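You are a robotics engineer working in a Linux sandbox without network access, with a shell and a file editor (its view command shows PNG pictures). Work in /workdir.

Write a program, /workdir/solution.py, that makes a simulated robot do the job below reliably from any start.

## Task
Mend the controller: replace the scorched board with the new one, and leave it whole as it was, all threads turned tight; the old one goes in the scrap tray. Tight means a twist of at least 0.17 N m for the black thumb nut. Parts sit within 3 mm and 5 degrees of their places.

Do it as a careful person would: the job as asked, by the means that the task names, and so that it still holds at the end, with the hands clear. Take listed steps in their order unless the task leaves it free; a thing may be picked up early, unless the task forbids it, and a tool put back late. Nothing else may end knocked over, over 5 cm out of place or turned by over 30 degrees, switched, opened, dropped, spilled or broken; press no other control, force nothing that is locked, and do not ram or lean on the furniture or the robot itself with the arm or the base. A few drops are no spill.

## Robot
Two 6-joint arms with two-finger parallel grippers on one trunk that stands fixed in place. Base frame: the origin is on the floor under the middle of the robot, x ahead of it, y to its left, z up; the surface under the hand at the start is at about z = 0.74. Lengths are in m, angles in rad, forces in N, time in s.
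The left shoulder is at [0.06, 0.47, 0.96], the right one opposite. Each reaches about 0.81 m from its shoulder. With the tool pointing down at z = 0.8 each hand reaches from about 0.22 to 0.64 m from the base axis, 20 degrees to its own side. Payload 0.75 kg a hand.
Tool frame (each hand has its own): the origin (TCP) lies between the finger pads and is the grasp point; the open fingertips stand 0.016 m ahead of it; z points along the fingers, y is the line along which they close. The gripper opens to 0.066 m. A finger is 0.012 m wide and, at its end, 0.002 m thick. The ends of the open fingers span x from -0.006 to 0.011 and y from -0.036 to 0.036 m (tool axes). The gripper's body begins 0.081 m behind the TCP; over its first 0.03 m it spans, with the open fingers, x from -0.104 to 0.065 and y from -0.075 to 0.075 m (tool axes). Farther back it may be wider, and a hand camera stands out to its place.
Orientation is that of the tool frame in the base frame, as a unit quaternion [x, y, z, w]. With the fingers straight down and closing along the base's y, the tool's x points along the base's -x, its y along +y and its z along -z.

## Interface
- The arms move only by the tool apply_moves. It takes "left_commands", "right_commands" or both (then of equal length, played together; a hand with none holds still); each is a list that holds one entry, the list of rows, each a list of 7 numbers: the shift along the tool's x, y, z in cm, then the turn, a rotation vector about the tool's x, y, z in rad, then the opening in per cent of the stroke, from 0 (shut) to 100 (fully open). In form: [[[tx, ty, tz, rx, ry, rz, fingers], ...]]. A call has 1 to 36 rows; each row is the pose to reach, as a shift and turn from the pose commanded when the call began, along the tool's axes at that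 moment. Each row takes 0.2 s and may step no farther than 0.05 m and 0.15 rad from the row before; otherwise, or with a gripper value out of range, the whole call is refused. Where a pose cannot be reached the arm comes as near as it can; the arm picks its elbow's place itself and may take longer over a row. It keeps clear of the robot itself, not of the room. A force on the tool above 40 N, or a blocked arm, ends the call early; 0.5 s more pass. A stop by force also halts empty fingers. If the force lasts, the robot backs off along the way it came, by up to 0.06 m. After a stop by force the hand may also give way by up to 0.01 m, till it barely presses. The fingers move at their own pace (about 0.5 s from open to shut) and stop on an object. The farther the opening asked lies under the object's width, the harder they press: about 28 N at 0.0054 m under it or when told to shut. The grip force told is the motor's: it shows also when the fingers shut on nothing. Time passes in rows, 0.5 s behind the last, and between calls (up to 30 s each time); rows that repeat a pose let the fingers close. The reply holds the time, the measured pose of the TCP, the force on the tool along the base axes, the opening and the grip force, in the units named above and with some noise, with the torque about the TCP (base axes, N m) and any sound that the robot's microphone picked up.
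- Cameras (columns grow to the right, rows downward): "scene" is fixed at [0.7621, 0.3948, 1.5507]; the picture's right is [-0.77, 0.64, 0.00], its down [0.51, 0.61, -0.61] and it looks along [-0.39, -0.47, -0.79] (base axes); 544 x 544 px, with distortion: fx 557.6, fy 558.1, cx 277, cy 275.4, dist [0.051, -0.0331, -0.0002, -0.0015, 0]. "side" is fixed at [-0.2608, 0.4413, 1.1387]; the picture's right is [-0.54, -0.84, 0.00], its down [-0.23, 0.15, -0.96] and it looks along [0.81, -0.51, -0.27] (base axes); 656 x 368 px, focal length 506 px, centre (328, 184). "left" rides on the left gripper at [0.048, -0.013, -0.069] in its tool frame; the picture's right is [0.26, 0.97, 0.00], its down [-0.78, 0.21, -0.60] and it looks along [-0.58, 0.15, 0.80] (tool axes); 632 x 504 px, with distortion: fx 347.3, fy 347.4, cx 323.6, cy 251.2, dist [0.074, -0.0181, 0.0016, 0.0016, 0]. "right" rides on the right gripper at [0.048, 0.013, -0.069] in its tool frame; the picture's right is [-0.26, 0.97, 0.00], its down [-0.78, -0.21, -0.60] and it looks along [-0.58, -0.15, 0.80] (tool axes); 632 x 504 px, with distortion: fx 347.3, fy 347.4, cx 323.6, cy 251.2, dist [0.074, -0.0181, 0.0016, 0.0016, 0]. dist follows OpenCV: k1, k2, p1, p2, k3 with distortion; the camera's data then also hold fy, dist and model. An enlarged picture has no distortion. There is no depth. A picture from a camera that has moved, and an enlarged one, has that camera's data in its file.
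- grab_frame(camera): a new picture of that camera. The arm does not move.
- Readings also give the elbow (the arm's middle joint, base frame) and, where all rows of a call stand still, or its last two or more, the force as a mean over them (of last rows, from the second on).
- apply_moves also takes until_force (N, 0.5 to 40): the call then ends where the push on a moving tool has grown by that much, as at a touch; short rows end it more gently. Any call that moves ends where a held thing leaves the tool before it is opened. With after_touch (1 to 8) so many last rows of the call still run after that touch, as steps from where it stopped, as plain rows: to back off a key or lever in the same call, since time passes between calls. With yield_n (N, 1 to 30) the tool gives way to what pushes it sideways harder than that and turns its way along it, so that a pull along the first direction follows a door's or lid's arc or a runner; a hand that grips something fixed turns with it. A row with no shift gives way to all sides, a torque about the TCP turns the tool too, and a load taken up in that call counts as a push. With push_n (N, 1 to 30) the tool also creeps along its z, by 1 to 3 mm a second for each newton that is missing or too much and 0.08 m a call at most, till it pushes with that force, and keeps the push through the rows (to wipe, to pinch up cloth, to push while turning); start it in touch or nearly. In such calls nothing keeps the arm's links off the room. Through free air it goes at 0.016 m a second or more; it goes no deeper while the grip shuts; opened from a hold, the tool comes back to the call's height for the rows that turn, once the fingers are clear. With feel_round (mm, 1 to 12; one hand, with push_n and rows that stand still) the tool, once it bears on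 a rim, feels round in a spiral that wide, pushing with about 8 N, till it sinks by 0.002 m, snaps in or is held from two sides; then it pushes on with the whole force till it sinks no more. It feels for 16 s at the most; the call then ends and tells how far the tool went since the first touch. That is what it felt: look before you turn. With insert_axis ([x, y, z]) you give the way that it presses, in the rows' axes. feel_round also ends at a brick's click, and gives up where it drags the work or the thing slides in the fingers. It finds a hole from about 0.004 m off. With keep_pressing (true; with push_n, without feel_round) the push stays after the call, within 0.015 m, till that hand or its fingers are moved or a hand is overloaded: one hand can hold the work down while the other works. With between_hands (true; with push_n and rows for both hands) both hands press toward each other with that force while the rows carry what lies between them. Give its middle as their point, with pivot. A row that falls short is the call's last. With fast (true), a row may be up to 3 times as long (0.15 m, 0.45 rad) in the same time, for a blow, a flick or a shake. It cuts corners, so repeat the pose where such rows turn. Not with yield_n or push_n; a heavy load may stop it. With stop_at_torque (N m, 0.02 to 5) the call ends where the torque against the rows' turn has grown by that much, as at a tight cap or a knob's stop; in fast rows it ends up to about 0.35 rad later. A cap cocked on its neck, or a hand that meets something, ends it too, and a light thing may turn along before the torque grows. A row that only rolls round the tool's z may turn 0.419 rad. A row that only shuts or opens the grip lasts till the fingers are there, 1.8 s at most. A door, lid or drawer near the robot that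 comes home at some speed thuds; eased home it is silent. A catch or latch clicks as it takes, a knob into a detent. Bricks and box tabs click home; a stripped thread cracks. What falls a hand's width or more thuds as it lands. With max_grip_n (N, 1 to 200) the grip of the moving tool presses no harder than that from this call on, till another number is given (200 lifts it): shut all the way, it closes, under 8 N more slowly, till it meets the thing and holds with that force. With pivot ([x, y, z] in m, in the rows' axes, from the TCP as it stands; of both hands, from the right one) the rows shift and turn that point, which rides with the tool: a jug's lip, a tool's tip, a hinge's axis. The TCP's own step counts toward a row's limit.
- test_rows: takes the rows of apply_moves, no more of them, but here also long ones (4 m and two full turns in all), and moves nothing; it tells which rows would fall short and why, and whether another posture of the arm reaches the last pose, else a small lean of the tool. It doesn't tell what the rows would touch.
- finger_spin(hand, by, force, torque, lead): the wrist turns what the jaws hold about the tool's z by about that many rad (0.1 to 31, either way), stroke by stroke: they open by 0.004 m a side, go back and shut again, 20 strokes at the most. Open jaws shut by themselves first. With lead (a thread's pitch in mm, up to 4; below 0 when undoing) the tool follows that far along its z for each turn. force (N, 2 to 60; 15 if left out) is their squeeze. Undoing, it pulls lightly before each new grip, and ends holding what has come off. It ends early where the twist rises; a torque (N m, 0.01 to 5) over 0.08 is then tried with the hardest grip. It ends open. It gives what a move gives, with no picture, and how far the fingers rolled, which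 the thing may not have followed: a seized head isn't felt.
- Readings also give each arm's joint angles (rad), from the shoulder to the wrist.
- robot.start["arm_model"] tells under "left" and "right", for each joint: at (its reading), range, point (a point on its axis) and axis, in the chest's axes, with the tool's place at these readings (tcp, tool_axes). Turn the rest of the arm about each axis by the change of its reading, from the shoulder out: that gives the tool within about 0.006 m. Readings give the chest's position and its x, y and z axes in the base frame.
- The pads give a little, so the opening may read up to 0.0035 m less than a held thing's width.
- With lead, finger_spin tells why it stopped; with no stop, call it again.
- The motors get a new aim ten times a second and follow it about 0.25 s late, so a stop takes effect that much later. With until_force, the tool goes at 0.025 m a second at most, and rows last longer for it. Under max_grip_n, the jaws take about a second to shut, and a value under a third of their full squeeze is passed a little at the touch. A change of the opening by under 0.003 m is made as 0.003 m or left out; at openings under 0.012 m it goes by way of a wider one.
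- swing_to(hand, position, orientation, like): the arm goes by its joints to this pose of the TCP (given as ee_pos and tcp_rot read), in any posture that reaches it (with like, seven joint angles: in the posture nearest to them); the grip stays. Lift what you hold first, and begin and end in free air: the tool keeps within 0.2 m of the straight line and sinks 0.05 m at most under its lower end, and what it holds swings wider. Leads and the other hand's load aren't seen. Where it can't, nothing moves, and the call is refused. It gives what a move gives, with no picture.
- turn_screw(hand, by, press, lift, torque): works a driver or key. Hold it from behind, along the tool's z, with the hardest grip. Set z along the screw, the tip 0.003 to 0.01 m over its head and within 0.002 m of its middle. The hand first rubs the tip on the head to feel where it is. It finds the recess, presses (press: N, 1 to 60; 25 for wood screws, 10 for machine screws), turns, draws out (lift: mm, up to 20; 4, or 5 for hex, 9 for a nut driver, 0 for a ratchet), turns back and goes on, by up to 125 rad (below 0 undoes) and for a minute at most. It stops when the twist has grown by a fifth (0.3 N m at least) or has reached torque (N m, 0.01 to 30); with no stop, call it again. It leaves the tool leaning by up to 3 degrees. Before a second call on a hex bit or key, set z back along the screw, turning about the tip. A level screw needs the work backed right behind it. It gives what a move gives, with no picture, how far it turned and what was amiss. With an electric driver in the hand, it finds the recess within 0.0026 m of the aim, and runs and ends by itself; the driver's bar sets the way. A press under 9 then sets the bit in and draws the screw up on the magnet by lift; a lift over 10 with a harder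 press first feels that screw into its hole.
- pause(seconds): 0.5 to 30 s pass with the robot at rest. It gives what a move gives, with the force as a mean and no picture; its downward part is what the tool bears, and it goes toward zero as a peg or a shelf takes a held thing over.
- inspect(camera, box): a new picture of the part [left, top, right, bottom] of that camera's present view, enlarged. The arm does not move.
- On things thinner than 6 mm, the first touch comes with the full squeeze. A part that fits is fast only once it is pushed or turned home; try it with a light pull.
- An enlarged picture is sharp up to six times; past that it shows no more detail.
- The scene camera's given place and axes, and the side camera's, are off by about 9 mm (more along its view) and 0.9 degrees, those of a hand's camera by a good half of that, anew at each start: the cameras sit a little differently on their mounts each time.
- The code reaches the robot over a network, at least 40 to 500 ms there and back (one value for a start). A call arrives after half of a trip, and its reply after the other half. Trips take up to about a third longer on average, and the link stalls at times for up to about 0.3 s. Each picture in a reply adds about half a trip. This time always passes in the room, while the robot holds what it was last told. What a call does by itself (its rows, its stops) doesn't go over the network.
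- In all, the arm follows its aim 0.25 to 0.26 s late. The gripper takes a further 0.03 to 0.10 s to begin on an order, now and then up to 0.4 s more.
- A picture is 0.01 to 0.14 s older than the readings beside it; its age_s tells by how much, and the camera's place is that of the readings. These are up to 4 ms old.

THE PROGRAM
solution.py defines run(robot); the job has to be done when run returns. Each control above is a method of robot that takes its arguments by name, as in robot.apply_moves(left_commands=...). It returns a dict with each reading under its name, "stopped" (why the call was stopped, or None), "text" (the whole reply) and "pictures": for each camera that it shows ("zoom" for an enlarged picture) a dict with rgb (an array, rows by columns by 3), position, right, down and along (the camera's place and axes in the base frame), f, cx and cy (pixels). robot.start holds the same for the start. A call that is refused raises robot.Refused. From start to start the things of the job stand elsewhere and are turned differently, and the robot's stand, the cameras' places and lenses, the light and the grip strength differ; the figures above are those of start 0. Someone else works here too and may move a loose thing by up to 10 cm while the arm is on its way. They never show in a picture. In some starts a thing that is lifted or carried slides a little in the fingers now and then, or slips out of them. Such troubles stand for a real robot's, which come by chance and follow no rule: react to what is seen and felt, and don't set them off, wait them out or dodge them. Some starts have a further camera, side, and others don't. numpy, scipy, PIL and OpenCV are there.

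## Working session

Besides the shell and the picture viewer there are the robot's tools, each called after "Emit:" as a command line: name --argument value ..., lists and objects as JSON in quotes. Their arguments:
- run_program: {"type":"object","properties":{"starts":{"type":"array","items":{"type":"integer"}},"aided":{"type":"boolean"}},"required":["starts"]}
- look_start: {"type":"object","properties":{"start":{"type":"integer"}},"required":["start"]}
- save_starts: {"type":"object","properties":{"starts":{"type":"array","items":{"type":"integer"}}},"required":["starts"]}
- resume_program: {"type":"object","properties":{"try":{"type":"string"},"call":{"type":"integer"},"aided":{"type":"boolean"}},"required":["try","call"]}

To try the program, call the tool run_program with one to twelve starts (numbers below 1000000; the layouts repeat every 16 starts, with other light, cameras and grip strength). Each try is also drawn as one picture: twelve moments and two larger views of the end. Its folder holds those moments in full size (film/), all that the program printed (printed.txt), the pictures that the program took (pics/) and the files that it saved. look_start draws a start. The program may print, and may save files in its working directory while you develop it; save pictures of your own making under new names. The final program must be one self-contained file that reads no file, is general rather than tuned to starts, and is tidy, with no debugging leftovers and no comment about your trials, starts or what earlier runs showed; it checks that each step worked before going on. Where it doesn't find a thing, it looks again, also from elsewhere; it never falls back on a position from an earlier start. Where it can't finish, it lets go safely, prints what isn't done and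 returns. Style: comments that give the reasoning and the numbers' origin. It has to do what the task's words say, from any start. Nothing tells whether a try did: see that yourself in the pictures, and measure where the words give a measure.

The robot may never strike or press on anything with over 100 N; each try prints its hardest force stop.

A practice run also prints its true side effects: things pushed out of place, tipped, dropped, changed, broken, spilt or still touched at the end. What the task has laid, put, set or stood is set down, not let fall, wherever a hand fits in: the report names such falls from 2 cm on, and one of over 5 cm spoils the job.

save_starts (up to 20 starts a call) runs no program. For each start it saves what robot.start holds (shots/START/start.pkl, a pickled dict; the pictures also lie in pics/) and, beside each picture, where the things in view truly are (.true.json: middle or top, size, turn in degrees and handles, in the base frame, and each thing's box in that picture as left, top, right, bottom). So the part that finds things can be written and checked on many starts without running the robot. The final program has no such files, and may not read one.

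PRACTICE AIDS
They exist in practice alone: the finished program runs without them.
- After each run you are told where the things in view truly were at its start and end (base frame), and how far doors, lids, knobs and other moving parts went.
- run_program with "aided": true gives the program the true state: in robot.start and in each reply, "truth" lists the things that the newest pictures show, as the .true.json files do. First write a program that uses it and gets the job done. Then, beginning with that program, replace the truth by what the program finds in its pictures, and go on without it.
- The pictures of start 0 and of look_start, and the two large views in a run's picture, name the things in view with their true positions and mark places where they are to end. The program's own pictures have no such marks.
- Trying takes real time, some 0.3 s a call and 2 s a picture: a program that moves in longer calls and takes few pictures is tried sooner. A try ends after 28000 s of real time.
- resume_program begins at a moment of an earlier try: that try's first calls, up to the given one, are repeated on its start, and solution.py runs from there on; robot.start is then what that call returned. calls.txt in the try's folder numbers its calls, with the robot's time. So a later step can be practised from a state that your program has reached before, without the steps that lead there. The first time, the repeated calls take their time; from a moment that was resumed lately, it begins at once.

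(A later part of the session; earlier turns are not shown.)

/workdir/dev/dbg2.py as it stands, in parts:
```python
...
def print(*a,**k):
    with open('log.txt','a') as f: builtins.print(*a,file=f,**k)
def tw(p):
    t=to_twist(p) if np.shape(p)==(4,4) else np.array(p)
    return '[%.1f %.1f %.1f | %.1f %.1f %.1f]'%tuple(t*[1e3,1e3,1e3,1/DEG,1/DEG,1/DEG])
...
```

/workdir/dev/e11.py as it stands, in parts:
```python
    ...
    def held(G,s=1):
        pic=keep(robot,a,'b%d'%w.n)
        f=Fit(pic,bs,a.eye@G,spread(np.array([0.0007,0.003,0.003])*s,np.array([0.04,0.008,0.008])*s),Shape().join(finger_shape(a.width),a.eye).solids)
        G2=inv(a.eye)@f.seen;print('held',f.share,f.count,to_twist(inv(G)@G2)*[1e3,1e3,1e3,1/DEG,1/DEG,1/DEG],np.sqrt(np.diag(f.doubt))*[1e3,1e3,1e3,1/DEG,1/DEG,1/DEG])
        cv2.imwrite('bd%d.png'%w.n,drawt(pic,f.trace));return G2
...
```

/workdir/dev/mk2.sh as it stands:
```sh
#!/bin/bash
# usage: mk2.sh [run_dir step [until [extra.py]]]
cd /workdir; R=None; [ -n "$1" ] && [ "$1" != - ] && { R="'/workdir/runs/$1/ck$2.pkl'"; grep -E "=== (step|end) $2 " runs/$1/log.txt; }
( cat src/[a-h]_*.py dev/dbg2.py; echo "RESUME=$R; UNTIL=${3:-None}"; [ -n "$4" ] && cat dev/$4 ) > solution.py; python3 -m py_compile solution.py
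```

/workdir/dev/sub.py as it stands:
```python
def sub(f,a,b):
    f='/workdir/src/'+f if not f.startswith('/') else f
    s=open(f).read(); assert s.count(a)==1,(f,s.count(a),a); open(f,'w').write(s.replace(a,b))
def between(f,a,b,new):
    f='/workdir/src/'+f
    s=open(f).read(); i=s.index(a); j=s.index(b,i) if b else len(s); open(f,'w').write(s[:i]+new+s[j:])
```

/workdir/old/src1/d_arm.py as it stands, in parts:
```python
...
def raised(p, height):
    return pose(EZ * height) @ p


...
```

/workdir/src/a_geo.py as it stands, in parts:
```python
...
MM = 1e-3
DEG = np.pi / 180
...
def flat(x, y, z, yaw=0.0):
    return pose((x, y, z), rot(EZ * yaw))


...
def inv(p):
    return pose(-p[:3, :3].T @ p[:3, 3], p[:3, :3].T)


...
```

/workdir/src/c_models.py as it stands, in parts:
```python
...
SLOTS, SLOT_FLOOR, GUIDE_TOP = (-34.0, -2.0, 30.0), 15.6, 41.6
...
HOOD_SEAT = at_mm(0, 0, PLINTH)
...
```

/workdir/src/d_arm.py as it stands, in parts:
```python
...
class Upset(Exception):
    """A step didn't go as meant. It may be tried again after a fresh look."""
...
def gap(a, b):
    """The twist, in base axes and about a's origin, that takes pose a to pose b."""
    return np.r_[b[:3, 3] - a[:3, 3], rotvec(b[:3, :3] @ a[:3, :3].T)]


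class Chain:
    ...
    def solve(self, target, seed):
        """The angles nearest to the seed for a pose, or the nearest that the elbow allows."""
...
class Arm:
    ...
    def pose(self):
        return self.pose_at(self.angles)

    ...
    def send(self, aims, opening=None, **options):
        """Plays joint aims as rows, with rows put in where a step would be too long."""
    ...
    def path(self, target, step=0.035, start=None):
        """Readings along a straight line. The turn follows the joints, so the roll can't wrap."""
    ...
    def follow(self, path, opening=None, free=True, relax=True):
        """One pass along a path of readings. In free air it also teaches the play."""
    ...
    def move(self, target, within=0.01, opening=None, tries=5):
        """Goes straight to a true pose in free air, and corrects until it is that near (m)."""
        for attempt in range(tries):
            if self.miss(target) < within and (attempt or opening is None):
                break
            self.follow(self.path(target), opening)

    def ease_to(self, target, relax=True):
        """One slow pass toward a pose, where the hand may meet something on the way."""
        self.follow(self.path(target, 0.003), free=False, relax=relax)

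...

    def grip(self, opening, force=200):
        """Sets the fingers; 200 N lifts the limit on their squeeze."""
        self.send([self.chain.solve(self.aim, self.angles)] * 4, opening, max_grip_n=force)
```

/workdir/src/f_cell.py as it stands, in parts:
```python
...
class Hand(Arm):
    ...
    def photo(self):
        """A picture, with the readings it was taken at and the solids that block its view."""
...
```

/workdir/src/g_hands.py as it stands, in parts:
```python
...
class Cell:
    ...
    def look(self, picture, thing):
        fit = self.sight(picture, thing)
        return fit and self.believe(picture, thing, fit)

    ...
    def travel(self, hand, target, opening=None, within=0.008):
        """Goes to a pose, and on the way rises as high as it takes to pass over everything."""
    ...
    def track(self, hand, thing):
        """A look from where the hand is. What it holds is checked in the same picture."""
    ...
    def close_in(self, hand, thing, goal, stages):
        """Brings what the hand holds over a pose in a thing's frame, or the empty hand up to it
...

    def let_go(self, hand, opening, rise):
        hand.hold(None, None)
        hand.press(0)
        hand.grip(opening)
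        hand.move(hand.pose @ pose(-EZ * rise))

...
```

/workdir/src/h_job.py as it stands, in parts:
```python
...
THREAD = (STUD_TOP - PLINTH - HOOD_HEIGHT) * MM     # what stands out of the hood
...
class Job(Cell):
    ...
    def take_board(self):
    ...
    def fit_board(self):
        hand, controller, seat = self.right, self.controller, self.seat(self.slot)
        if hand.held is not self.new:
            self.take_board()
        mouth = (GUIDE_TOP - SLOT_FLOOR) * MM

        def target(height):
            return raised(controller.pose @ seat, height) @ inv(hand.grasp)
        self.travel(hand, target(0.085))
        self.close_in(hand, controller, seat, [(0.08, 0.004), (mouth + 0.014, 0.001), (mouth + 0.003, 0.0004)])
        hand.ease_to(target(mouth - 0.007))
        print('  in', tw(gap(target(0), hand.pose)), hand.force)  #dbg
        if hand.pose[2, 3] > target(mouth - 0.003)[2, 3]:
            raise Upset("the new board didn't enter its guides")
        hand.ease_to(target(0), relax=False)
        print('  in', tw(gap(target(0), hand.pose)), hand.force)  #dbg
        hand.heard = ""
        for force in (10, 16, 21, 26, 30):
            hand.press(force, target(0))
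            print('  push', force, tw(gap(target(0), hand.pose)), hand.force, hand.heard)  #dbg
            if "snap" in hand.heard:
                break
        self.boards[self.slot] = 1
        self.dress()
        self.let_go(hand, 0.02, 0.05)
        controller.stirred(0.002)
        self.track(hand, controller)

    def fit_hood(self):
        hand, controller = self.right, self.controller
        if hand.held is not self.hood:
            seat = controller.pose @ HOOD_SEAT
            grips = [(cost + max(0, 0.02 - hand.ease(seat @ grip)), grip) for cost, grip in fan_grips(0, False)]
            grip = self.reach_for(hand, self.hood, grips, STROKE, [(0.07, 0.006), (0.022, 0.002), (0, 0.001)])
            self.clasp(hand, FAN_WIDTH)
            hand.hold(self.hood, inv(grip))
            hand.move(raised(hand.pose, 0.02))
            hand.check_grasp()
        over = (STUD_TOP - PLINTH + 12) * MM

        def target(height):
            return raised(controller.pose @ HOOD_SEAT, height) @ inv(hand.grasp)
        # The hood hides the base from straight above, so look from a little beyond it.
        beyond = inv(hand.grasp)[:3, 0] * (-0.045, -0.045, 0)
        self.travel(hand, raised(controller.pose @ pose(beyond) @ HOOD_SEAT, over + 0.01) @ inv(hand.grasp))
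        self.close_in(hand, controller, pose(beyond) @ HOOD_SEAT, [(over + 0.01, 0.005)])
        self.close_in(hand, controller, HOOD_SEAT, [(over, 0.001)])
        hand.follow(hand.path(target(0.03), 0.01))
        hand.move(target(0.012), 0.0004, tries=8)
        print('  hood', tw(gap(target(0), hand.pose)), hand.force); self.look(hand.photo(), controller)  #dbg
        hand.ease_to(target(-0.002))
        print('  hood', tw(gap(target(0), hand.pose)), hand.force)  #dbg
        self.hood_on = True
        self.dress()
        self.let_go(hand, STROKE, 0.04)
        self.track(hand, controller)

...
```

```bash
cd /workdir; ls runs/028_start9 | head -100; cut -c1-200 runs/028_start9/log.txt | tail -130; cat dev/off.py dev/sub.py dev/mont.py dev/lastlog
```

```text
calls.txt
ck10.pkl
ck7.pkl
ck8.pkl
ck9.pkl
film
film.png
log.txt
pics
printed.txt
s001_c158_controller.jpg
s002_c161_controller.jpg
s003_c168_controller.jpg
s004_c171_controller.jpg
s005_c173_controller.jpg
s006_c175_controller.jpg
s007_c179_controller.jpg
s008_c181_controller.jpg
s009_c186_controller.jpg
s010_c194_grasp.jpg
s011_c194_controller.jpg
s012_c202_scrap_tray.jpg
s013_c204_grasp.jpg
s014_c212_scrap_tray.jpg
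s015_c215_card_rest.jpg
s016_c217_card_rest.jpg
s017_c219_card_rest.jpg
s018_c222_card_rest.jpg
s019_c225_grasp.jpg
s020_c225_card_rest.jpg
s021_c228_grasp.jpg
s022_c228_controller.jpg
s023_c231_grasp.jpg
s024_c231_controller.jpg
s025_c239_grasp.jpg
s026_c239_controller.jpg
s027_c244_grasp.jpg
s028_c244_controller.jpg
s029_c249_grasp.jpg
s030_c249_controller.jpg
s031_c256_grasp.jpg
s032_c256_controller.jpg
s033_c259_grasp.jpg
s034_c259_controller.jpg
s035_c263_grasp.jpg
s036_c263_controller.jpg
s037_c271_grasp.jpg
s038_c271_controller.jpg
s039_c278_grasp.jpg
s040_c278_controller.jpg
s041_c280_grasp.jpg
s042_c280_controller.jpg
s043_c286_grasp.jpg
s044_c286_controller.jpg
s045_c291_grasp.jpg
s046_c291_controller.jpg
s047_c297_grasp.jpg
s048_c297_controller.jpg
s049_c300_grasp.jpg
s050_c300_controller.jpg
s051_c306_grasp.jpg
s052_c306_controller.jpg
s053_c314_grasp.jpg
s054_c314_controller.jpg
s055_c322_grasp.jpg
s056_c322_controller.jpg
s057_c328_grasp.jpg
s058_c328_controller.jpg
s059_c336_controller.jpg
s060_c338_hood.jpg
s061_c341_hood.jpg
s062_c344_hood.jpg
s063_c347_grasp.jpg
s064_c350_grasp.jpg
s065_c350_controller.jpg
s066_c358_grasp.jpg
s067_c358_MISS.jpg
s068_c363_grasp.jpg
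s069_c363_controller.jpg
s070_c370_grasp.jpg
s071_c370_MISS.jpg
s072_c375_grasp.jpg
s073_c375_controller.jpg
s074_c380_grasp.jpg
s075_c380_MISS.jpg
s076_c385_grasp.jpg
s077_c385_controller.jpg
s078_c391_grasp.jpg
s079_c391_MISS.jpg
s080_c396_grasp.jpg
s081_c396_controller.jpg
s082_c401_grasp.jpg
s083_c401_MISS.jpg
solution.py
  stage 0.000 miss 0.5 [-0.1 0.3 -0.7 | -0.0 0.0 -0.0]
  clasp r 0.0111 30.1
  grasp new board 0.80/106 [0.1 -0.3 0.8 | -1.4 0.0 -0.0] w 0.0111
  see r card rest 0.75/52 [0.3 -1.4 0.3 | -0.4 -0.0 0.1] chi 5
  grasp new board 0.78/105 [0.1 -0.3 0.8 | -1.2 0.1 0.0] w 0.0111
  see r controller 0.81/652 [-2.1 -2.6 -0.1 | -0.3 0.2 0.3] chi 3
  stage 0.080 miss 2.5 [-1.5 1.9 1.0 | 0.8 -0.3 0.3]
  grasp new board 0.80/109 [0.1 -0.3 0.8 | -1.0 0.0 0.0] w 0.0111
  see r controller 0.83/599 [0.1 0.1 0.2 | -0.0 0.1 0.0] chi 0
  stage 0.040 miss 0.7 [0.4 -0.4 -0.6 | -0.1 0.4 -0.1]
  grasp new board 0.78/112 [0.3 -0.2 0.5 | -0.7 0.6 0.1] w 0.0111
  see r controller 0.79/509 [-0.2 0.1 -0.0 | -0.0 0.1 0.0] chi 1
  stage 0.029 miss 0.9 [0.7 -0.6 0.5 | 0.4 -0.2 0.0]
  grasp new board 0.81/114 [0.1 -0.2 0.8 | -0.5 0.1 -0.0] w 0.0111
  see r controller 0.82/538 [0.3 -0.0 -0.2 | -0.1 0.0 0.1] chi 1
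  stage 0.029 miss 0.6 [0.1 -0.6 0.4 | -0.1 0.5 -0.1]
  grasp new board 0.79/104 [0.1 -0.2 0.8 | -0.4 0.1 -0.0] w 0.0111
  see r controller 0.81/531 [-0.1 -0.1 0.1 | -0.0 0.1 0.0] chi 0
  stage 0.029 miss 0.5 [-0.1 -0.4 -0.4 | 0.1 0.1 0.1]
  in [0.3 0.4 23.4 | 0.0 -0.1 -0.1] [1.7 2.6 7.1]
Trying again, since the new board didn't enter its guides.
  grasp new board 0.79/100 [0.1 -0.1 0.8 | -0.3 0.1 0.0] w 0.0111
  see r controller 0.81/664 [-0.2 0.3 -0.2 | -0.0 -0.0 0.0] chi 1
  stage 0.080 miss 1.1 [0.7 0.4 -1.4 | 0.1 0.1 0.1]
  grasp new board 0.81/105 [0.1 -0.1 0.8 | -0.2 0.1 0.0] w 0.0111
  see r controller 0.82/607 [-0.1 0.2 0.2 | 0.1 0.1 -0.0] chi 0
  stage 0.040 miss 1.1 [-0.2 -0.5 1.6 | -0.0 0.2 -0.1]
  grasp new board 0.83/110 [0.1 -0.1 0.8 | -0.3 0.1 -0.0] w 0.0111
  see r controller 0.82/537 [0.1 -0.3 -0.1 | -0.1 0.0 0.0] chi 1
  stage 0.029 miss 0.6 [-0.1 -0.6 0.4 | -0.3 -0.1 0.1]
  grasp new board 0.83/111 [0.3 -0.1 0.6 | -0.3 0.5 0.0] w 0.0111
  see r controller 0.79/541 [0.0 -0.1 0.1 | 0.0 0.0 0.0] chi 0
  stage 0.029 miss 0.5 [0.4 0.2 -0.1 | 0.3 -0.4 0.1]
  in [0.9 0.5 24.6 | -0.0 -0.1 0.1] [-3.2 -4.7  4.2]
Trying again, since the new board didn't enter its guides.
  grasp new board 0.80/104 [0.1 -0.1 0.8 | -0.1 0.1 0.0] w 0.0111
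  see r controller 0.80/647 [0.1 0.3 0.1 | -0.0 -0.1 -0.0] chi 1
  stage 0.080 miss 0.8 [-0.2 0.0 -1.3 | -0.2 0.7 -0.0]
  grasp new board 0.83/109 [0.1 -0.1 0.8 | -0.1 0.0 -0.1] w 0.0111
  see r controller 0.80/592 [0.1 0.2 -0.2 | 0.0 0.0 -0.0] chi 0
  stage 0.040 miss 0.7 [-0.2 -0.6 0.5 | -0.1 0.1 -0.0]
  grasp new board 0.81/108 [0.1 -0.1 0.8 | 0.0 0.1 -0.0] w 0.0111
  see r controller 0.81/546 [0.0 -0.2 0.2 | -0.1 0.0 0.0] chi 1
  stage 0.029 miss 0.6 [-0.4 -0.5 -0.3 | 0.0 0.1 0.0]
  grasp new board 0.80/107 [0.1 -0.1 0.8 | 0.0 0.1 -0.0] w 0.0111
  see r controller 0.80/543 [-0.1 -0.1 -0.1 | -0.1 0.0 0.0] chi 0
  stage 0.029 miss 0.4 [-0.2 -0.4 0.3 | -0.1 -0.1 -0.0]
  in [0.4 0.3 23.5 | 0.2 -0.1 0.0] [-0.9 -0.7  4.8]
Trying again, since the new board didn't enter its guides.
  grasp new board 0.83/105 [0.1 -0.1 0.8 | 0.0 0.1 0.0] w 0.0111
  see r controller 0.83/669 [-0.1 0.1 -0.1 | 0.0 -0.0 0.0] chi 0
  stage 0.080 miss 3.8 [1.1 -0.8 -6.0 | 0.2 -0.1 -0.1]
  grasp new board 0.85/109 [0.1 -0.1 0.8 | 0.0 0.0 -0.0] w 0.0111
  see r controller 0.80/588 [0.0 0.0 0.2 | -0.0 0.1 -0.0] chi 0
  stage 0.040 miss 1.0 [-1.0 -0.3 0.0 | 0.0 0.1 0.2]
  grasp new board 0.83/112 [0.1 -0.1 0.8 | -0.1 0.1 -0.1] w 0.0111
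  see r controller 0.81/545 [0.1 -0.0 -0.2 | -0.0 0.0 0.0] chi 0
  stage 0.029 miss 0.6 [-0.1 -0.6 -0.1 | -0.3 -0.1 0.1]
  grasp new board 0.80/109 [0.1 -0.1 0.8 | -0.0 0.1 -0.0] w 0.0111
  see r controller 0.81/551 [-0.0 -0.0 0.0 | -0.0 0.0 0.0] chi 0
  stage 0.029 miss 0.7 [-0.1 -0.7 -0.2 | -0.1 0.1 -0.1]
  grasp new board 0.85/114 [0.1 -0.1 0.7 | -0.3 0.3 -0.1] w 0.0111
  see r controller 0.80/538 [-0.1 -0.0 0.1 | -0.0 0.1 0.0] chi 0
  stage 0.029 miss 1.2 [0.5 -0.3 1.7 | -0.1 -0.5 -0.0]
  grasp new board 0.86/112 [0.0 -0.1 0.9 | 0.1 0.0 -0.0] w 0.0111
  see r controller 0.79/540 [0.0 -0.0 0.1 | -0.0 0.0 0.0] chi 0
  stage 0.029 miss 0.2 [0.1 -0.2 -0.1 | 0.2 0.3 0.1]
  in [-0.1 -0.6 18.7 | -0.2 0.0 -0.1] [-1.4 -2.1 -0.8]
  in [0.2 -0.2 0.9 | -0.1 -0.1 -0.1] [1.  0.7 3.4]
  push 10 [0.3 -0.3 0.6 | -0.0 -0.1 -0.1] [ 2.   2.1 14.4] 
  HEARD 332 ['heard: snap']
  push 16 [0.1 -0.5 -0.7 | 0.1 0.0 -0.2] [ 0.4  0.4 17.8] heard: snap
  see r controller 0.82/746 [0.1 -0.1 0.2 | -0.0 0.0 -0.1] chi 0
=== step 10 put the hood on call 336 t 614.7 cpu 17
  see r hood 0.85/198 [0.8 -0.3 -0.1 | 0.2 -0.0 -0.3] chi 1
  stage 0.070 miss 4.4 [1.0 -2.8 -5.4 | -0.6 0.7 -0.1]
  see r hood 0.80/169 [0.1 0.2 -0.4 | 0.1 -0.1 -0.0] chi 1
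  stage 0.022 miss 0.9 [-0.1 -0.7 0.9 | 0.1 -0.0 -0.2]
  see r hood 0.74/136 [0.1 -0.1 -0.2 | 0.1 -0.1 -0.1] chi 0
  stage 0.000 miss 1.0 [0.5 -0.8 0.7 | -0.2 -0.0 0.0]
  clasp r 0.0396 30.3
  grasp hood 0.65/120 [0.2 -0.0 -0.5 | 0.2 -0.5 -0.0] w 0.0396
  grasp hood 0.64/117 [0.1 -0.0 -0.5 | 0.2 0.2 0.0] w 0.0396
  see r controller 0.93/66 [-0.6 -0.3 -0.8 | -0.1 0.1 -0.2] chi 0
  stage 0.088 miss 5.1 [-3.3 2.3 5.3 | 1.3 -0.4 0.3]
  grasp hood 0.66/121 [0.1 0.0 -0.4 | 0.2 -0.1 0.1] w 0.0396
  MISS r controller 0.58/20
Trying again, since the controller isn't where it was.
  grasp hood 0.67/121 [0.0 -0.0 -0.4 | 0.2 0.2 0.0] w 0.0396
  see r controller 0.91/80 [0.0 -0.2 -1.2 | -0.5 0.0 -0.1] chi 2
  stage 0.088 miss 0.8 [-0.0 -0.5 1.1 | 0.2 -0.3 -0.0]
  grasp hood 0.65/118 [0.0 -0.0 -0.4 | 0.2 0.1 0.0] w 0.0396
  MISS r controller 0.60/19
Trying again, since the controller isn't where it was.
  grasp hood 0.65/119 [0.0 -0.0 -0.4 | 0.2 0.2 0.0] w 0.0396
  see r controller 0.93/79 [-0.4 -0.1 0.8 | -0.2 0.1 -0.2] chi 1
  stage 0.088 miss 1.6 [-0.2 -1.2 1.6 | 0.1 -0.2 -0.1]
  grasp hood 0.64/114 [0.0 -0.0 -0.4 | 0.2 0.1 0.0] w 0.0396
  MISS r controller 0.70/17
Trying again, since the controller isn't where it was.
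  grasp hood 0.66/124 [-0.0 -0.0 -0.4 | 0.2 0.2 0.0] w 0.0396
  see r controller 0.93/87 [-0.1 0.4 0.3 | -0.1 0.0 -0.1] chi 0
  stage 0.088 miss 1.2 [-0.9 -0.6 -0.3 | -0.2 -0.1 -0.0]
  grasp hood 0.66/118 [-0.0 -0.0 -0.4 | 0.2 0.1 0.1] w 0.0396
  MISS r controller 0.61/19
Trying again, since the controller isn't where it was.
  grasp hood 0.67/126 [-0.0 -0.0 -0.4 | 0.2 0.2 0.0] w 0.0396
  see r controller 0.91/89 [0.0 -0.3 0.7 | -0.2 0.1 -0.0] chi 0
  stage 0.088 miss 2.8 [0.3 -2.5 -1.9 | -0.2 0.0 -0.1]
  grasp hood 0.65/117 [-0.0 0.0 -0.4 | 0.3 0.1 0.1] w 0.0396
  MISS r controller 0.69/18
Traceback (most recent call last):
  File "solution.py", line 1929, in run
    for name,step in job.steps()[job.__dict__.get('step_no',0):UNTIL]: job.attempt(step)
                                                                       ~~~~~~~~~~~^^^^^^
  File "solution.py", line 1923, in attempt
    _attempt(job,step,*a,**k);job.step_no=n+1
    ~~~~~~~~^^^^^^^^^^^^^^^^^
  File "solution.py", line 1882, in attempt
    step()
    ~~~~^^
  File "solution.py", line 1787, in fit_hood
    self.close_in(hand, controller, HOOD_SEAT, [(over, 0.001)])
    ~~~~~~~~~~~~~^^^^^^^^^^^^^^^^^^^^^^^^^^^^^^^^^^^^^^^^^^^^^^
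  File "solution.py", line 1303, in close_in
    fit = self.track(hand, thing)
  File "solution.py", line 1289, in track
    raise Upset(f"the {thing.name} isn't where it was")
<run_path>.Upset: the controller isn't where it was

import sys,pickle,json,glob,os,builtins
sys.path.insert(0,'/workdir/dev')
from mont import mont
_dv=open('/workdir/dev/dv.py').read()
for f in sorted(glob.glob('/workdir/src/[a-h]_*.py')): exec(compile(open(f).read(),f,'exec'))
exec(_dv[_dv.index('def load'):_dv.index("exec(open('/workdir/dev/dbg.py')")])
np.set_printoptions(precision=3, suppress=True, linewidth=200)
def tw(p):
    t=to_twist(p) if np.shape(p)==(4,4) else np.array(p)
    return '[%.1f %.1f %.1f | %.1f %.1f %.1f]'%tuple(t*[1e3,1e3,1e3,1/DEG,1/DEG,1/DEG])
def shot(*a): pass
def thaw(run,n):
    class U(pickle.Unpickler):
        def persistent_load(s,i): return None if i=='robot' else globals()[i]
    return U(open('/workdir/runs/%s/ck%d.pkl'%(run,n),'rb')).load()[0]
def photo_of(job,f,width):
    p=load(f);hand=job.left if 'left' in os.path.basename(f) else job.right
    p.hand=hand;p.angles=hand.chain.solve(p.told@inv(hand.mount),hand.angles);p.angles[5]=wrap(p.angles[5])
    p.fingers=Shape().join(finger_shape(width),hand.eye).solids
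    return p
def sub(f,a,b):
    f='/workdir/src/'+f if not f.startswith('/') else f
    s=open(f).read(); assert s.count(a)==1,(f,s.count(a),a); open(f,'w').write(s.replace(a,b))
def between(f,a,b,new):
    f='/workdir/src/'+f
    s=open(f).read(); i=s.index(a); j=s.index(b,i) if b else len(s); open(f,'w').write(s[:i]+new+s[j:])
import sys,cv2,numpy as np
def mont(files,out,cols=3,scale=1.0):
    a=[cv2.imread(f) if isinstance(f,str) else f for f in files]
    if scale!=1: a=[cv2.resize(i,None,fx=scale,fy=scale,interpolation=cv2.INTER_AREA) for i in a]
    H=max(i.shape[0] for i in a);W=max(i.shape[1] for i in a)
    a=[cv2.copyMakeBorder(i,0,H-i.shape[0],0,W-i.shape[1],0) for i in a]
    while len(a)%cols:a.append(a[0]*0)
    cv2.imwrite(out,np.vstack([np.hstack(a[i:i+cols]) for i in range(0,len(a),cols)]))
if __name__=='__main__':
    mont(sys.argv[3:],'/tmp/a.png',int(sys.argv[1]),float(sys.argv[2]))
#!/bin/bash
cd /workdir; d=$(ls -d runs/*/ | tail -1); echo $d; cut -c1-${1:-260} $d/log.txt
```

```bash
cd /workdir/runs/028_start9; python3 ../../dev/mont.py 2 1 s029_c249_grasp.jpg s030_c249_controller.jpg s059_c336_controller.jpg s065_c350_controller.jpg; cp /tmp/a.png /tmp/b.png; python3 ../../dev/mont.py 2 1 s067_c358_MISS.jpg s066_c358_grasp.jpg; ls pics | head -8
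```

```text
193_right.json
193_right.png
196_left.json
196_left.png
200_right.json
200_right.png
207_left.json
207_left.png
```

View /tmp/b.png

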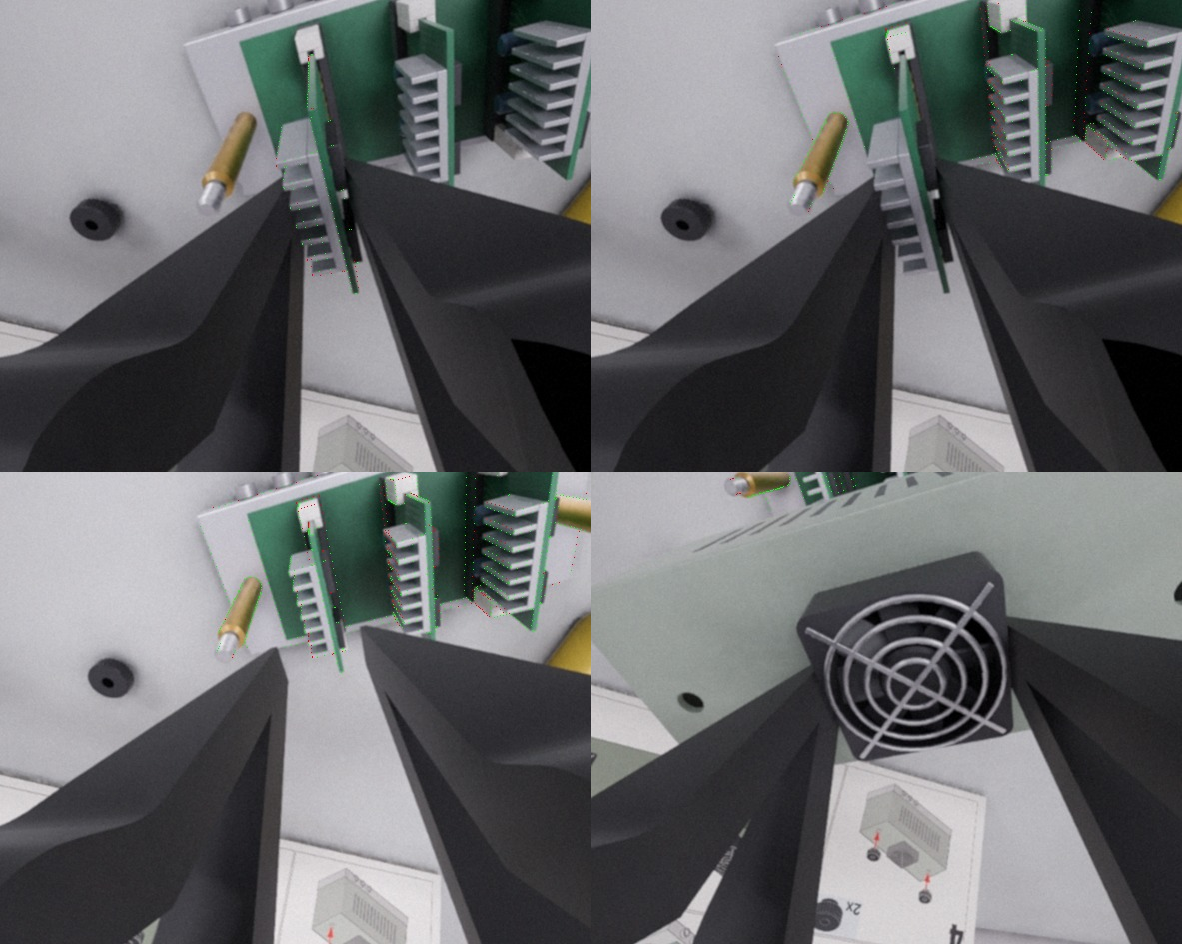

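```bash
cd /workdir/runs/028_start9; ls pics | grep png | tr '\n' ' '; sed -n 245,256p calls.txt | cut -c1-150; python3 - <<'E'
import cv2,glob,numpy as np
out=[]
for f in ['s030_c249_controller.jpg','s036_c263_controller.jpg','s046_c291_controller.jpg','s058_c328_controller.jpg','s022_c228_controller.jpg','s059_c336_controller.jpg']:
    im=cv2.imread(f)
    out.append(cv2.resize(im[10:110,270:350],None,fx=5,fy=5,interpolation=cv2.INTER_CUBIC))
cv2.imwrite('/tmp/a.png',np.vstack([np.hstack(out[:3]),np.hstack(out[3:])]))
E
```

```text
193_right.png 196_left.png 200_right.png 207_left.png 211_right.png 213_right.png 215_right.png 219_left.png 221_left.png 227_left.png 235_left.png 244_left.png 246_left.png 255_left.png 258_right.png 260_right.png 263_right.png 266_right.png 269_right.png 272_right.png 275_right.png 284_right.png 289_right.png 294_right.png 302_right.png 305_right.png 309_right.png 318_right.png 325_right.png 327_right.png 333_right.png 339_right.png 345_right.png 348_right.png 354_right.png 363_right.png 371_right.png 377_right.png 386_right.png 388_right.png 391_right.png 394_right.png 397_right.png 401_right.png 409_right.png 414_right.png 421_right.png 427_right.png 432_right.png 437_right.png 443_right.png 449_right.png 454_right.png 245 478.8 s apply_moves
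246 480.5 s apply_moves
247 482.1 s apply_moves
248 483.9 s apply_moves
249 484.1 s grab_frame
250 486.7 s apply_moves
251 487.8 s pause
252 489.5 s apply_moves
253 490.6 s pause
254 492.3 s apply_moves
255 493.9 s apply_moves
256 494.1 s grab_frame
```

View /tmp/a.png

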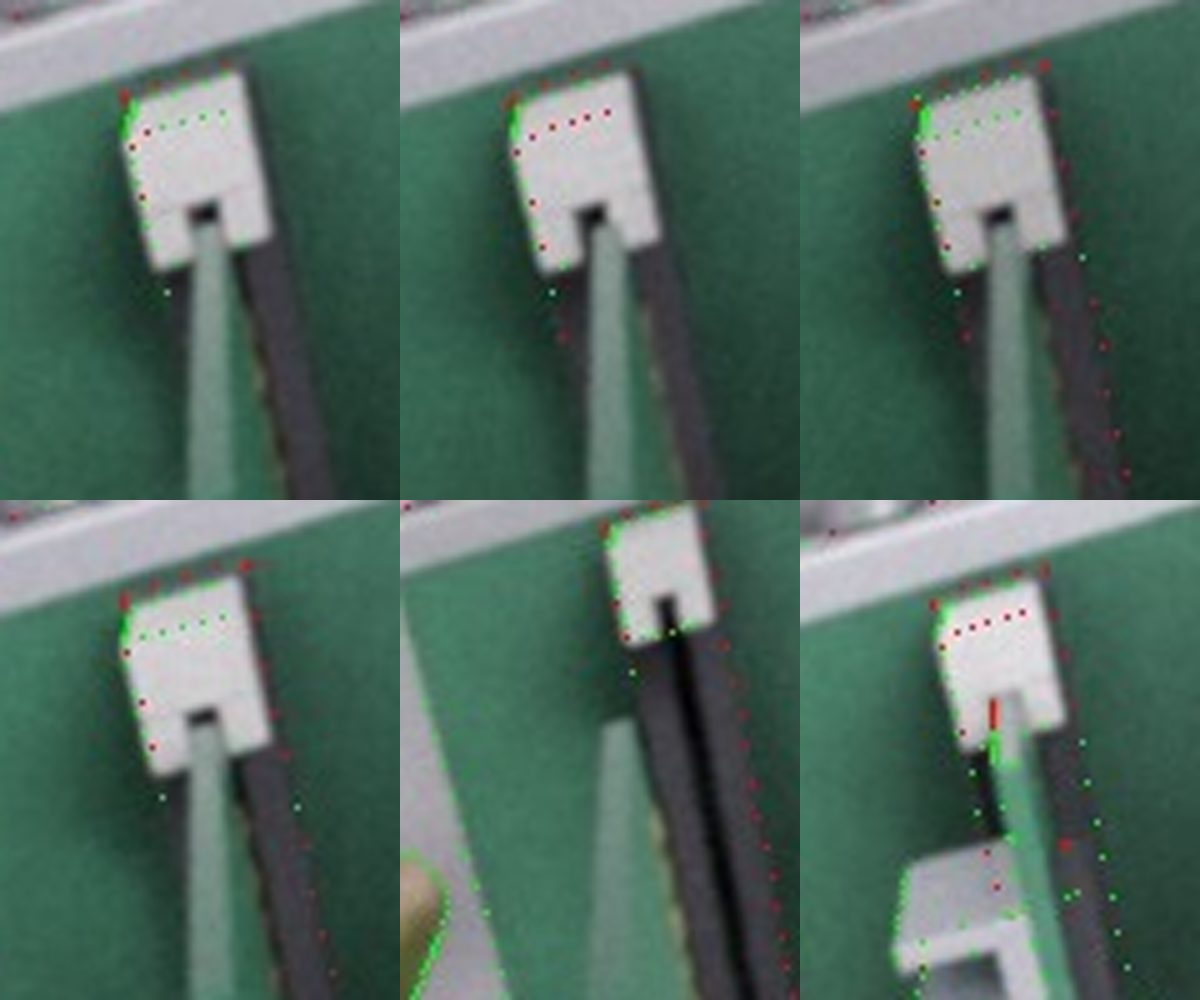

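```bash
cd /workdir; python3 - <<'E'
exec(open('dev/sub.py').read())
sub('d_arm.py','''    def grip(self, opening, force=200):''','''    def wiggle(self, sway, turn, axes):
        """Sways the fingertips along two level axes (m each) and twists them (rad), each at its
        own pace, about the present aim. The wrist alone does it, as it has the least friction."""
        middle = self.chain.solve(self.aim, self.angles)
        rates = self.chain.rates(self.angles)[1][np.ix_([0, 1, 5], [3, 4, 5])]
        beats = np.sin(2 * np.pi * np.arange(1, 25)[:, None] * np.array([4, 3, 5]) / 24)
        twists = np.c_[(beats[:, :2] * sway) @ axes[:2, :2].T, beats[:, 2] * turn]
        self.send(middle + np.pad(np.linalg.solve(rates, twists.T).T, ((0, 0), (3, 0))))

    def grip(self, opening, force=200):''')
E
cat > dev/x4.py <<'E'

def extra(job):
    hand, controller, seat0 = job.right, job.controller, job.seat(job.slot)
    job.take_board()
    mouth = (GUIDE_TOP - SLOT_FLOOR) * MM
    job.travel(hand, raised(controller.pose @ seat0, 0.07) @ inv(hand.grasp))
    job.close_in(hand, controller, seat0, [(0.07, 0.004)])
    for off in [(0.8,0,0),(-0.8,0,0),(0,1.0,0),(0,-1.0,0),(0,0,1.5),(0.7,-0.7,-1.2),(-1.3,0.8,0.8),(0,0,0)]:
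        seat = seat0 @ flat(off[0]*MM, off[1]*MM, 0, off[2]*DEG)
        def target(height): return raised(controller.pose @ seat, height) @ inv(hand.grasp)
        def state(tag): print('   *', tag, tw(inv(controller.pose @ seat0) @ hand.pose @ hand.grasp), hand.force, 't', job.robot.t)
        print('TRIAL', off)
        job.close_in(hand, controller, seat, [(mouth + 0.004, 0.0008)])
        hand.ease_to(target(mouth - 0.009), relax=False); state('touch')
        for size in (1.5, 2.5, 3.5, 4.5, 5.5):
            if hand.pose[2, 3] < target(mouth - 0.0055)[2, 3]: break
            hand.wiggle(np.array([size, size*0.8]) * MM, (0.5 + 0.4*size) * DEG, controller.pose); state('wiggle %.1f' % size)
        job.track(hand, controller); state('seen')
        hand.ease_to(target(mouth + 0.008))
E
dev/mk2.sh 028_start9 9 9 x4.py
```

```text
=== step 9 fit the new board call 213 t 430.9 cpu 9
```

Emit:
resume_program --try "028_start9" --call 213

```text
start 9: the program ran to its end; ended at 569 s after 79 calls; force stops 0; side effects: dr board2 is still touched; picture: runs/029_start9/film.png
truly, at the start (base frame, m): controller base middle [0.476, -0.145, 0.78], turned -61.0 degrees; fan hood middle [0.476, -0.145, 0.791], turned -61.0 degrees; board middle [0.347, -0.276, 0.773], turned -65.0 degrees; black thumb nut middle [0.446, -0.09, 0.821], turned -61.0 degrees; black thumb nut middle [0.507, -0.201, 0.821], turned -61.0 degrees; scrap top [0.445, 0.13, 0.744], turned -90.0 degrees; card rest middle [0.345, -0.273, 0.751], turned -65.0 degrees; scrap tray middle [0.445, 0.13, 0.754], turned -90.0 degrees; controller leaflet middle [0.71, -0.12, 0.873], turned -97.0 degrees
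truly, at the end (base frame, m): controller base middle [0.39, -0.051, 0.78], turned -61.0 degrees; fan hood middle [0.468, -0.388, 0.777], turned -62.0 degrees; board middle [0.375, -0.024, 0.781], turned -61.0 degrees; board middle [0.391, -0.052, 0.781], turned -61.0 degrees; board middle [0.407, -0.079, 0.815], turned -61.0 degrees; black thumb nut middle [0.308, -0.146, 0.747], turned 153.0 degrees; black thumb nut middle [0.488, -0.178, 0.747], turned 64.0 degrees; scorched board middle [0.445, 0.132, 0.75], turned 96.0 degrees; scrap top [0.445, 0.13, 0.744], turned -90.0 degrees; card rest middle [0.345, -0.274, 0.751], turned -65.0 degrees; scrap tray middle [0.445, 0.13, 0.754], turned -90.0 degrees; label middle [0.443, 0.5, 0.815], turned -90.0 degrees; controller leaflet middle [0.71, -0.12, 0.873], turned -97.0 degrees; label feeder middle [0.476, 0.5, 0.777], turned -90.0 degrees; mailer right inner wall middle [0.357, 0.653, 0.741], turned to 0.0 degrees (shut 90.0, open 0.0); mailer right wall top middle [0.357, 0.693, 0.741], turned to 0.0 degrees (shut 90.0, open 0.0)
truly, parts that move: mailer right inner wall turns from 90 (shut) to 0 (open) degrees: 0 at the start, 0 to 0 on the way, 0 at the end; mailer right wall top turns from 90 (shut) to 0 (open) degrees: 0 at the start, 0 to 0 on the way, 0 at the end
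```

```bash
cd /workdir; dev/lastlog 150 | grep -v stage | tail -120
```

```text
runs/029_start9/
=== end 9 call 213 t 0
  see r card rest 0.84/260 [1.2 2.8 -0.7 | 0.2 -0.0 -1.0] chi 5
facing 218.44881537773804 54.58594917787743
  see r card rest 0.85/188 [-0.1 0.6 0.2 | 0.1 -0.0 -0.3] chi 1
  see r card rest 0.82/174 [0.3 0.0 -0.0 | 0.1 -0.1 -0.1] chi 1
  see r card rest 0.81/168 [0.3 -0.1 -0.2 | 0.0 -0.1 -0.1] chi 1
  clasp r 0.0111 30.1
  grasp new board 0.84/113 [0.2 -0.1 0.3 | -0.3 0.1 -0.0] w 0.0111
  see r card rest 0.79/58 [0.5 -1.1 0.2 | -0.3 0.1 0.1] chi 4
  grasp new board 0.80/104 [0.2 -0.1 0.3 | -0.2 0.1 0.0] w 0.0111
  see r controller 0.83/656 [-2.0 -2.2 -0.2 | -0.1 0.1 0.3] chi 2
TRIAL (0.8, 0, 0)
  grasp new board 0.81/107 [0.3 -0.1 0.2 | -0.2 0.4 -0.0] w 0.0111
  see r controller 0.78/532 [0.1 -0.1 0.2 | -0.1 0.1 0.1] chi 1
   * touch [0.3 -0.4 16.1 | -0.1 0.1 -0.0] [0.2 1.8 1.9] t 463.3
  grasp new board 0.84/110 [0.3 -0.1 0.2 | 0.1 0.4 0.1] w 0.0111
  see r controller 0.79/448 [-0.1 0.1 0.2 | -0.1 0.1 0.0] chi 1
   * seen [0.4 0.0 16.2 | 0.0 -0.2 -0.1] [0.2 1.8 1.9] t 463.3
TRIAL (-0.8, 0, 0)
  grasp new board 0.83/112 [0.2 -0.1 0.4 | -0.0 0.1 -0.0] w 0.0111
  see r controller 0.81/550 [0.1 -0.3 0.0 | -0.1 0.1 0.1] chi 1
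   * touch [-0.1 -0.1 16.2 | 0.0 -0.1 0.1] [ 1.2 -0.1  1.8] t 472.6
  grasp new board 0.83/113 [-0.0 -0.1 0.7 | 0.6 -0.3 0.0] w 0.0111
  see r controller 0.78/462 [-0.2 -0.3 0.0 | -0.1 0.1 -0.1] chi 1
   * seen [0.4 0.7 16.0 | 0.5 -0.8 0.0] [ 1.2 -0.1  1.8] t 472.6
TRIAL (0, 1.0, 0)
  grasp new board 0.84/112 [0.2 -0.1 0.3 | -0.1 0.2 -0.0] w 0.0111
  see r controller 0.81/572 [-0.1 0.0 -0.0 | -0.0 0.1 -0.0] chi 0
   * touch [-0.3 1.0 24.0 | -0.1 0.2 -0.1] [-1.7 -2.4 17.8] t 480.4
   * wiggle 1.5 [0.2 -0.6 13.3 | -0.3 -0.0 -0.4] [-1.2 -1.6 -0.5] t 485.9
  grasp new board 0.72/104 [0.3 -0.0 0.2 | 0.4 0.3 -0.1] w 0.0111
  see r controller 0.81/452 [0.2 -0.0 -0.2 | -0.1 0.0 -0.1] chi 1
   * seen [0.2 -0.6 13.4 | -0.4 -0.5 -0.3] [-1.2 -1.6 -0.5] t 485.9
TRIAL (0, -1.0, 0)
  grasp new board 0.83/108 [0.3 -0.1 0.4 | 0.2 -0.1 -0.2] w 0.0111
  see r controller 0.81/566 [-0.2 0.7 0.1 | 0.0 -0.0 0.3] chi 7
   * touch [0.2 0.0 17.3 | 0.3 0.1 -0.1] [0.8 1.6 1.5] t 497.1
  grasp new board 0.81/106 [0.3 -0.0 0.2 | 0.3 0.3 -0.1] w 0.0111
  see r controller 0.81/490 [0.0 0.5 -0.2 | -0.1 0.0 0.2] chi 4
   * seen [0.2 -0.3 17.6 | 0.0 0.0 -0.2] [0.8 1.6 1.5] t 497.1
TRIAL (0, 0, 1.5)
  grasp new board 0.89/114 [0.3 -0.1 0.3 | 0.1 0.0 -0.1] w 0.0111
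  see r controller 0.81/563 [0.0 -0.3 0.2 | -0.1 0.1 0.2] chi 2
   * touch [0.0 0.9 23.1 | 0.4 -0.0 1.3] [-2.1 -3.2 15.4] t 504.8
   * wiggle 1.5 [0.2 -0.3 14.3 | 0.2 -0.1 1.4] [1.8 3.5 2. ] t 510.2
  grasp new board 0.78/109 [0.4 -0.1 0.1 | 0.5 0.1 0.6] w 0.0111
  see r controller 0.80/492 [-0.3 0.4 -0.1 | 0.0 -0.0 0.2] chi 4
   * seen [0.2 -0.4 14.4 | 0.1 -0.4 0.7] [1.8 3.5 2. ] t 510.2
TRIAL (0.7, -0.7, -1.2)
  grasp new board 0.88/119 [0.3 -0.1 0.4 | 0.3 -0.3 0.3] w 0.0111
  see r controller 0.81/573 [-0.3 0.9 0.3 | -0.0 0.1 0.7] chi 28
  grasp new board 0.89/112 [0.3 -0.1 0.3 | 0.2 -0.3 0.3] w 0.0111
  see r controller 0.79/556 [0.1 -0.1 -0.0 | -0.1 0.0 0.1] chi 0
   * touch [0.2 -0.5 18.8 | -0.0 0.0 -0.8] [0.9 1.8 2.1] t 526.9
  grasp new board 0.79/104 [0.4 -0.1 0.2 | 0.2 -0.0 0.0] w 0.0111
  see r controller 0.77/477 [0.1 0.1 -0.2 | -0.1 0.0 -0.0] chi 1
   * seen [0.1 -0.3 19.1 | -0.2 0.0 -0.5] [0.9 1.8 2.1] t 526.9
TRIAL (-1.3, 0.8, 0.8)
  grasp new board 0.91/114 [0.3 -0.1 0.3 | 0.2 -0.2 0.0] w 0.0111
  see r controller 0.79/548 [-0.0 -0.1 -0.0 | -0.1 -0.0 0.0] chi 0
   * touch [-0.6 1.7 24.1 | 0.5 0.3 0.6] [-5.  -5.6 10.9] t 541.0
   * wiggle 1.5 [0.3 0.7 14.8 | -0.3 0.1 0.2] [1.  0.9 1.5] t 546.5
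  grasp new board 0.80/109 [0.3 -0.1 0.2 | 0.7 0.1 0.1] w 0.0111
  see r controller 0.79/469 [-0.0 0.5 -0.0 | -0.0 -0.0 0.1] chi 2
   * seen [0.3 0.3 15.0 | -0.6 -0.3 0.1] [1.  0.9 1.5] t 546.5
TRIAL (0, 0, 0)
  grasp new board 0.87/112 [0.3 -0.1 0.3 | 0.1 -0.1 0.0] w 0.0111
  see r controller 0.81/575 [-1.0 1.2 0.1 | -0.1 0.0 0.6] chi 29
  grasp new board 0.86/113 [0.3 -0.1 0.3 | 0.0 -0.2 0.0] w 0.0111
  see r controller 0.79/533 [0.3 -0.0 0.0 | -0.0 -0.0 0.1] chi 1
   * touch [-0.2 0.6 23.1 | 0.2 0.1 0.0] [-2.3 -2.  13.1] t 559.8
   * wiggle 1.5 [0.8 -0.7 14.8 | -0.3 -0.0 -0.4] [-1.7 -1.8  0.7] t 565.2
  grasp new board 0.81/109 [0.4 -0.1 0.2 | 0.1 -0.0 -0.0] w 0.0111
  see r controller 0.79/471 [-0.1 -0.4 0.1 | -0.0 0.0 -0.2] chi 2
   * seen [0.3 -0.6 15.1 | -0.4 -0.1 -0.2] [-1.7 -1.8  0.7] t 565.2
```

```bash
cd /workdir; python3 - <<'E'
exec(open('dev/sub.py').read())
sub('g_hands.py','''    def let_go(self, hand, opening, rise):''','''    def work_in(self, hand, seat, mouth):
        """Lowers the held thing toward a seat, through a mouth that high above it. The fits
        leave only tenths of a millimetre, so where it bears on the rim it is wiggled."""
        def level(height):
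            return raised(seat, height) @ inv(hand.grasp)
        hand.ease_to(level(mouth - 0.009), relax=False)
        for sway in (1.5, 2.2, 3, 4, 0):
            print('  in', tw(inv(seat) @ hand.pose @ hand.grasp), hand.force)  #dbg
            # On a rim the arm's give lets it read up to 3 mm lower than it is.
            if hand.pose[2, 3] < level(mouth - 0.005)[2, 3]:
                return
            if sway:
                hand.wiggle(sway * MM, (0.5 + 0.4 * sway) * DEG, seat)
        raise Upset(f"the {hand.held.name} doesn't go in")

    def let_go(self, hand, opening, rise):''')
between('h_job.py','''        self.close_in(hand, controller, seat, [(0.08, 0.004), (mouth + 0.014''','''        hand.ease_to(target(0), relax=False)''','''        self.close_in(hand, controller, seat, [(0.08, 0.004), (mouth + 0.014, 0.0012), (mouth + 0.004, 0.0007)])
        self.work_in(hand, controller.pose @ seat, mouth)
''')
between('h_job.py','''        self.close_in(hand, controller, HOOD_SEAT, [(over, 0.001)])''','''        self.hood_on = True''','''        hand.move(target(over), 0.001)
        hand.follow(hand.path(target(0.03), 0.01))
        hand.move(target(0.014), 0.0006, tries=6)
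        print('  hood', tw(gap(target(0), hand.pose)), hand.force); self.look(hand.photo(), controller)  #dbg
        self.work_in(hand, controller.pose @ HOOD_SEAT, THREAD + 0.002)
        hand.ease_to(target(-0.003))
        print('  hood', tw(gap(target(0), hand.pose)), hand.force)  #dbg
''')
E
dev/mk2.sh 028_start9 10 12
```

```text
=== step 10 put the hood on call 336 t 614.7 cpu 17
```

Emit:
resume_program --try "028_start9" --call 336

```text
start 9: the program ran to its end; ended at 835 s after 117 calls; force stops 0; side effects: none; picture: runs/030_start9/film.png
truly, at the start (base frame, m): controller base middle [0.476, -0.145, 0.78], turned -61.0 degrees; fan hood middle [0.476, -0.145, 0.791], turned -61.0 degrees; board middle [0.347, -0.276, 0.773], turned -65.0 degrees; black thumb nut middle [0.446, -0.09, 0.821], turned -61.0 degrees; black thumb nut middle [0.507, -0.201, 0.821], turned -61.0 degrees; scrap top [0.445, 0.13, 0.744], turned -90.0 degrees; card rest middle [0.345, -0.273, 0.751], turned -65.0 degrees; scrap tray middle [0.445, 0.13, 0.754], turned -90.0 degrees; controller leaflet middle [0.71, -0.12, 0.873], turned -97.0 degrees
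truly, at the end (base frame, m): controller base middle [0.386, -0.052, 0.78], turned -62.0 degrees; fan hood middle [0.387, -0.052, 0.791], turned -62.0 degrees; board middle [0.371, -0.025, 0.781], turned -62.0 degrees; board middle [0.387, -0.053, 0.781], turned -62.0 degrees; board middle [0.402, -0.081, 0.781], turned -62.0 degrees; black thumb nut middle [0.356, 0.003, 0.821], turned -11.0 degrees; black thumb nut middle [0.488, -0.178, 0.747], turned 64.0 degrees; scorched board middle [0.445, 0.132, 0.75], turned 96.0 degrees; scrap top [0.445, 0.13, 0.744], turned -90.0 degrees; scrap tray middle [0.445, 0.13, 0.754], turned -90.0 degrees; label middle [0.443, 0.5, 0.815], turned -90.0 degrees; card rest middle [0.344, -0.274, 0.751], turned -65.0 degrees; label feeder middle [0.476, 0.5, 0.777], turned -90.0 degrees; controller leaflet middle [0.71, -0.12, 0.873], turned -97.0 degrees; mailer right inner wall middle [0.357, 0.653, 0.741], turned to 0.0 degrees (shut 90.0, open 0.0)
truly, parts that move: mailer right inner wall turns from 90 (shut) to 0 (open) degrees: 0 at the start, 0 to 0 on the way, 0 at the end
```

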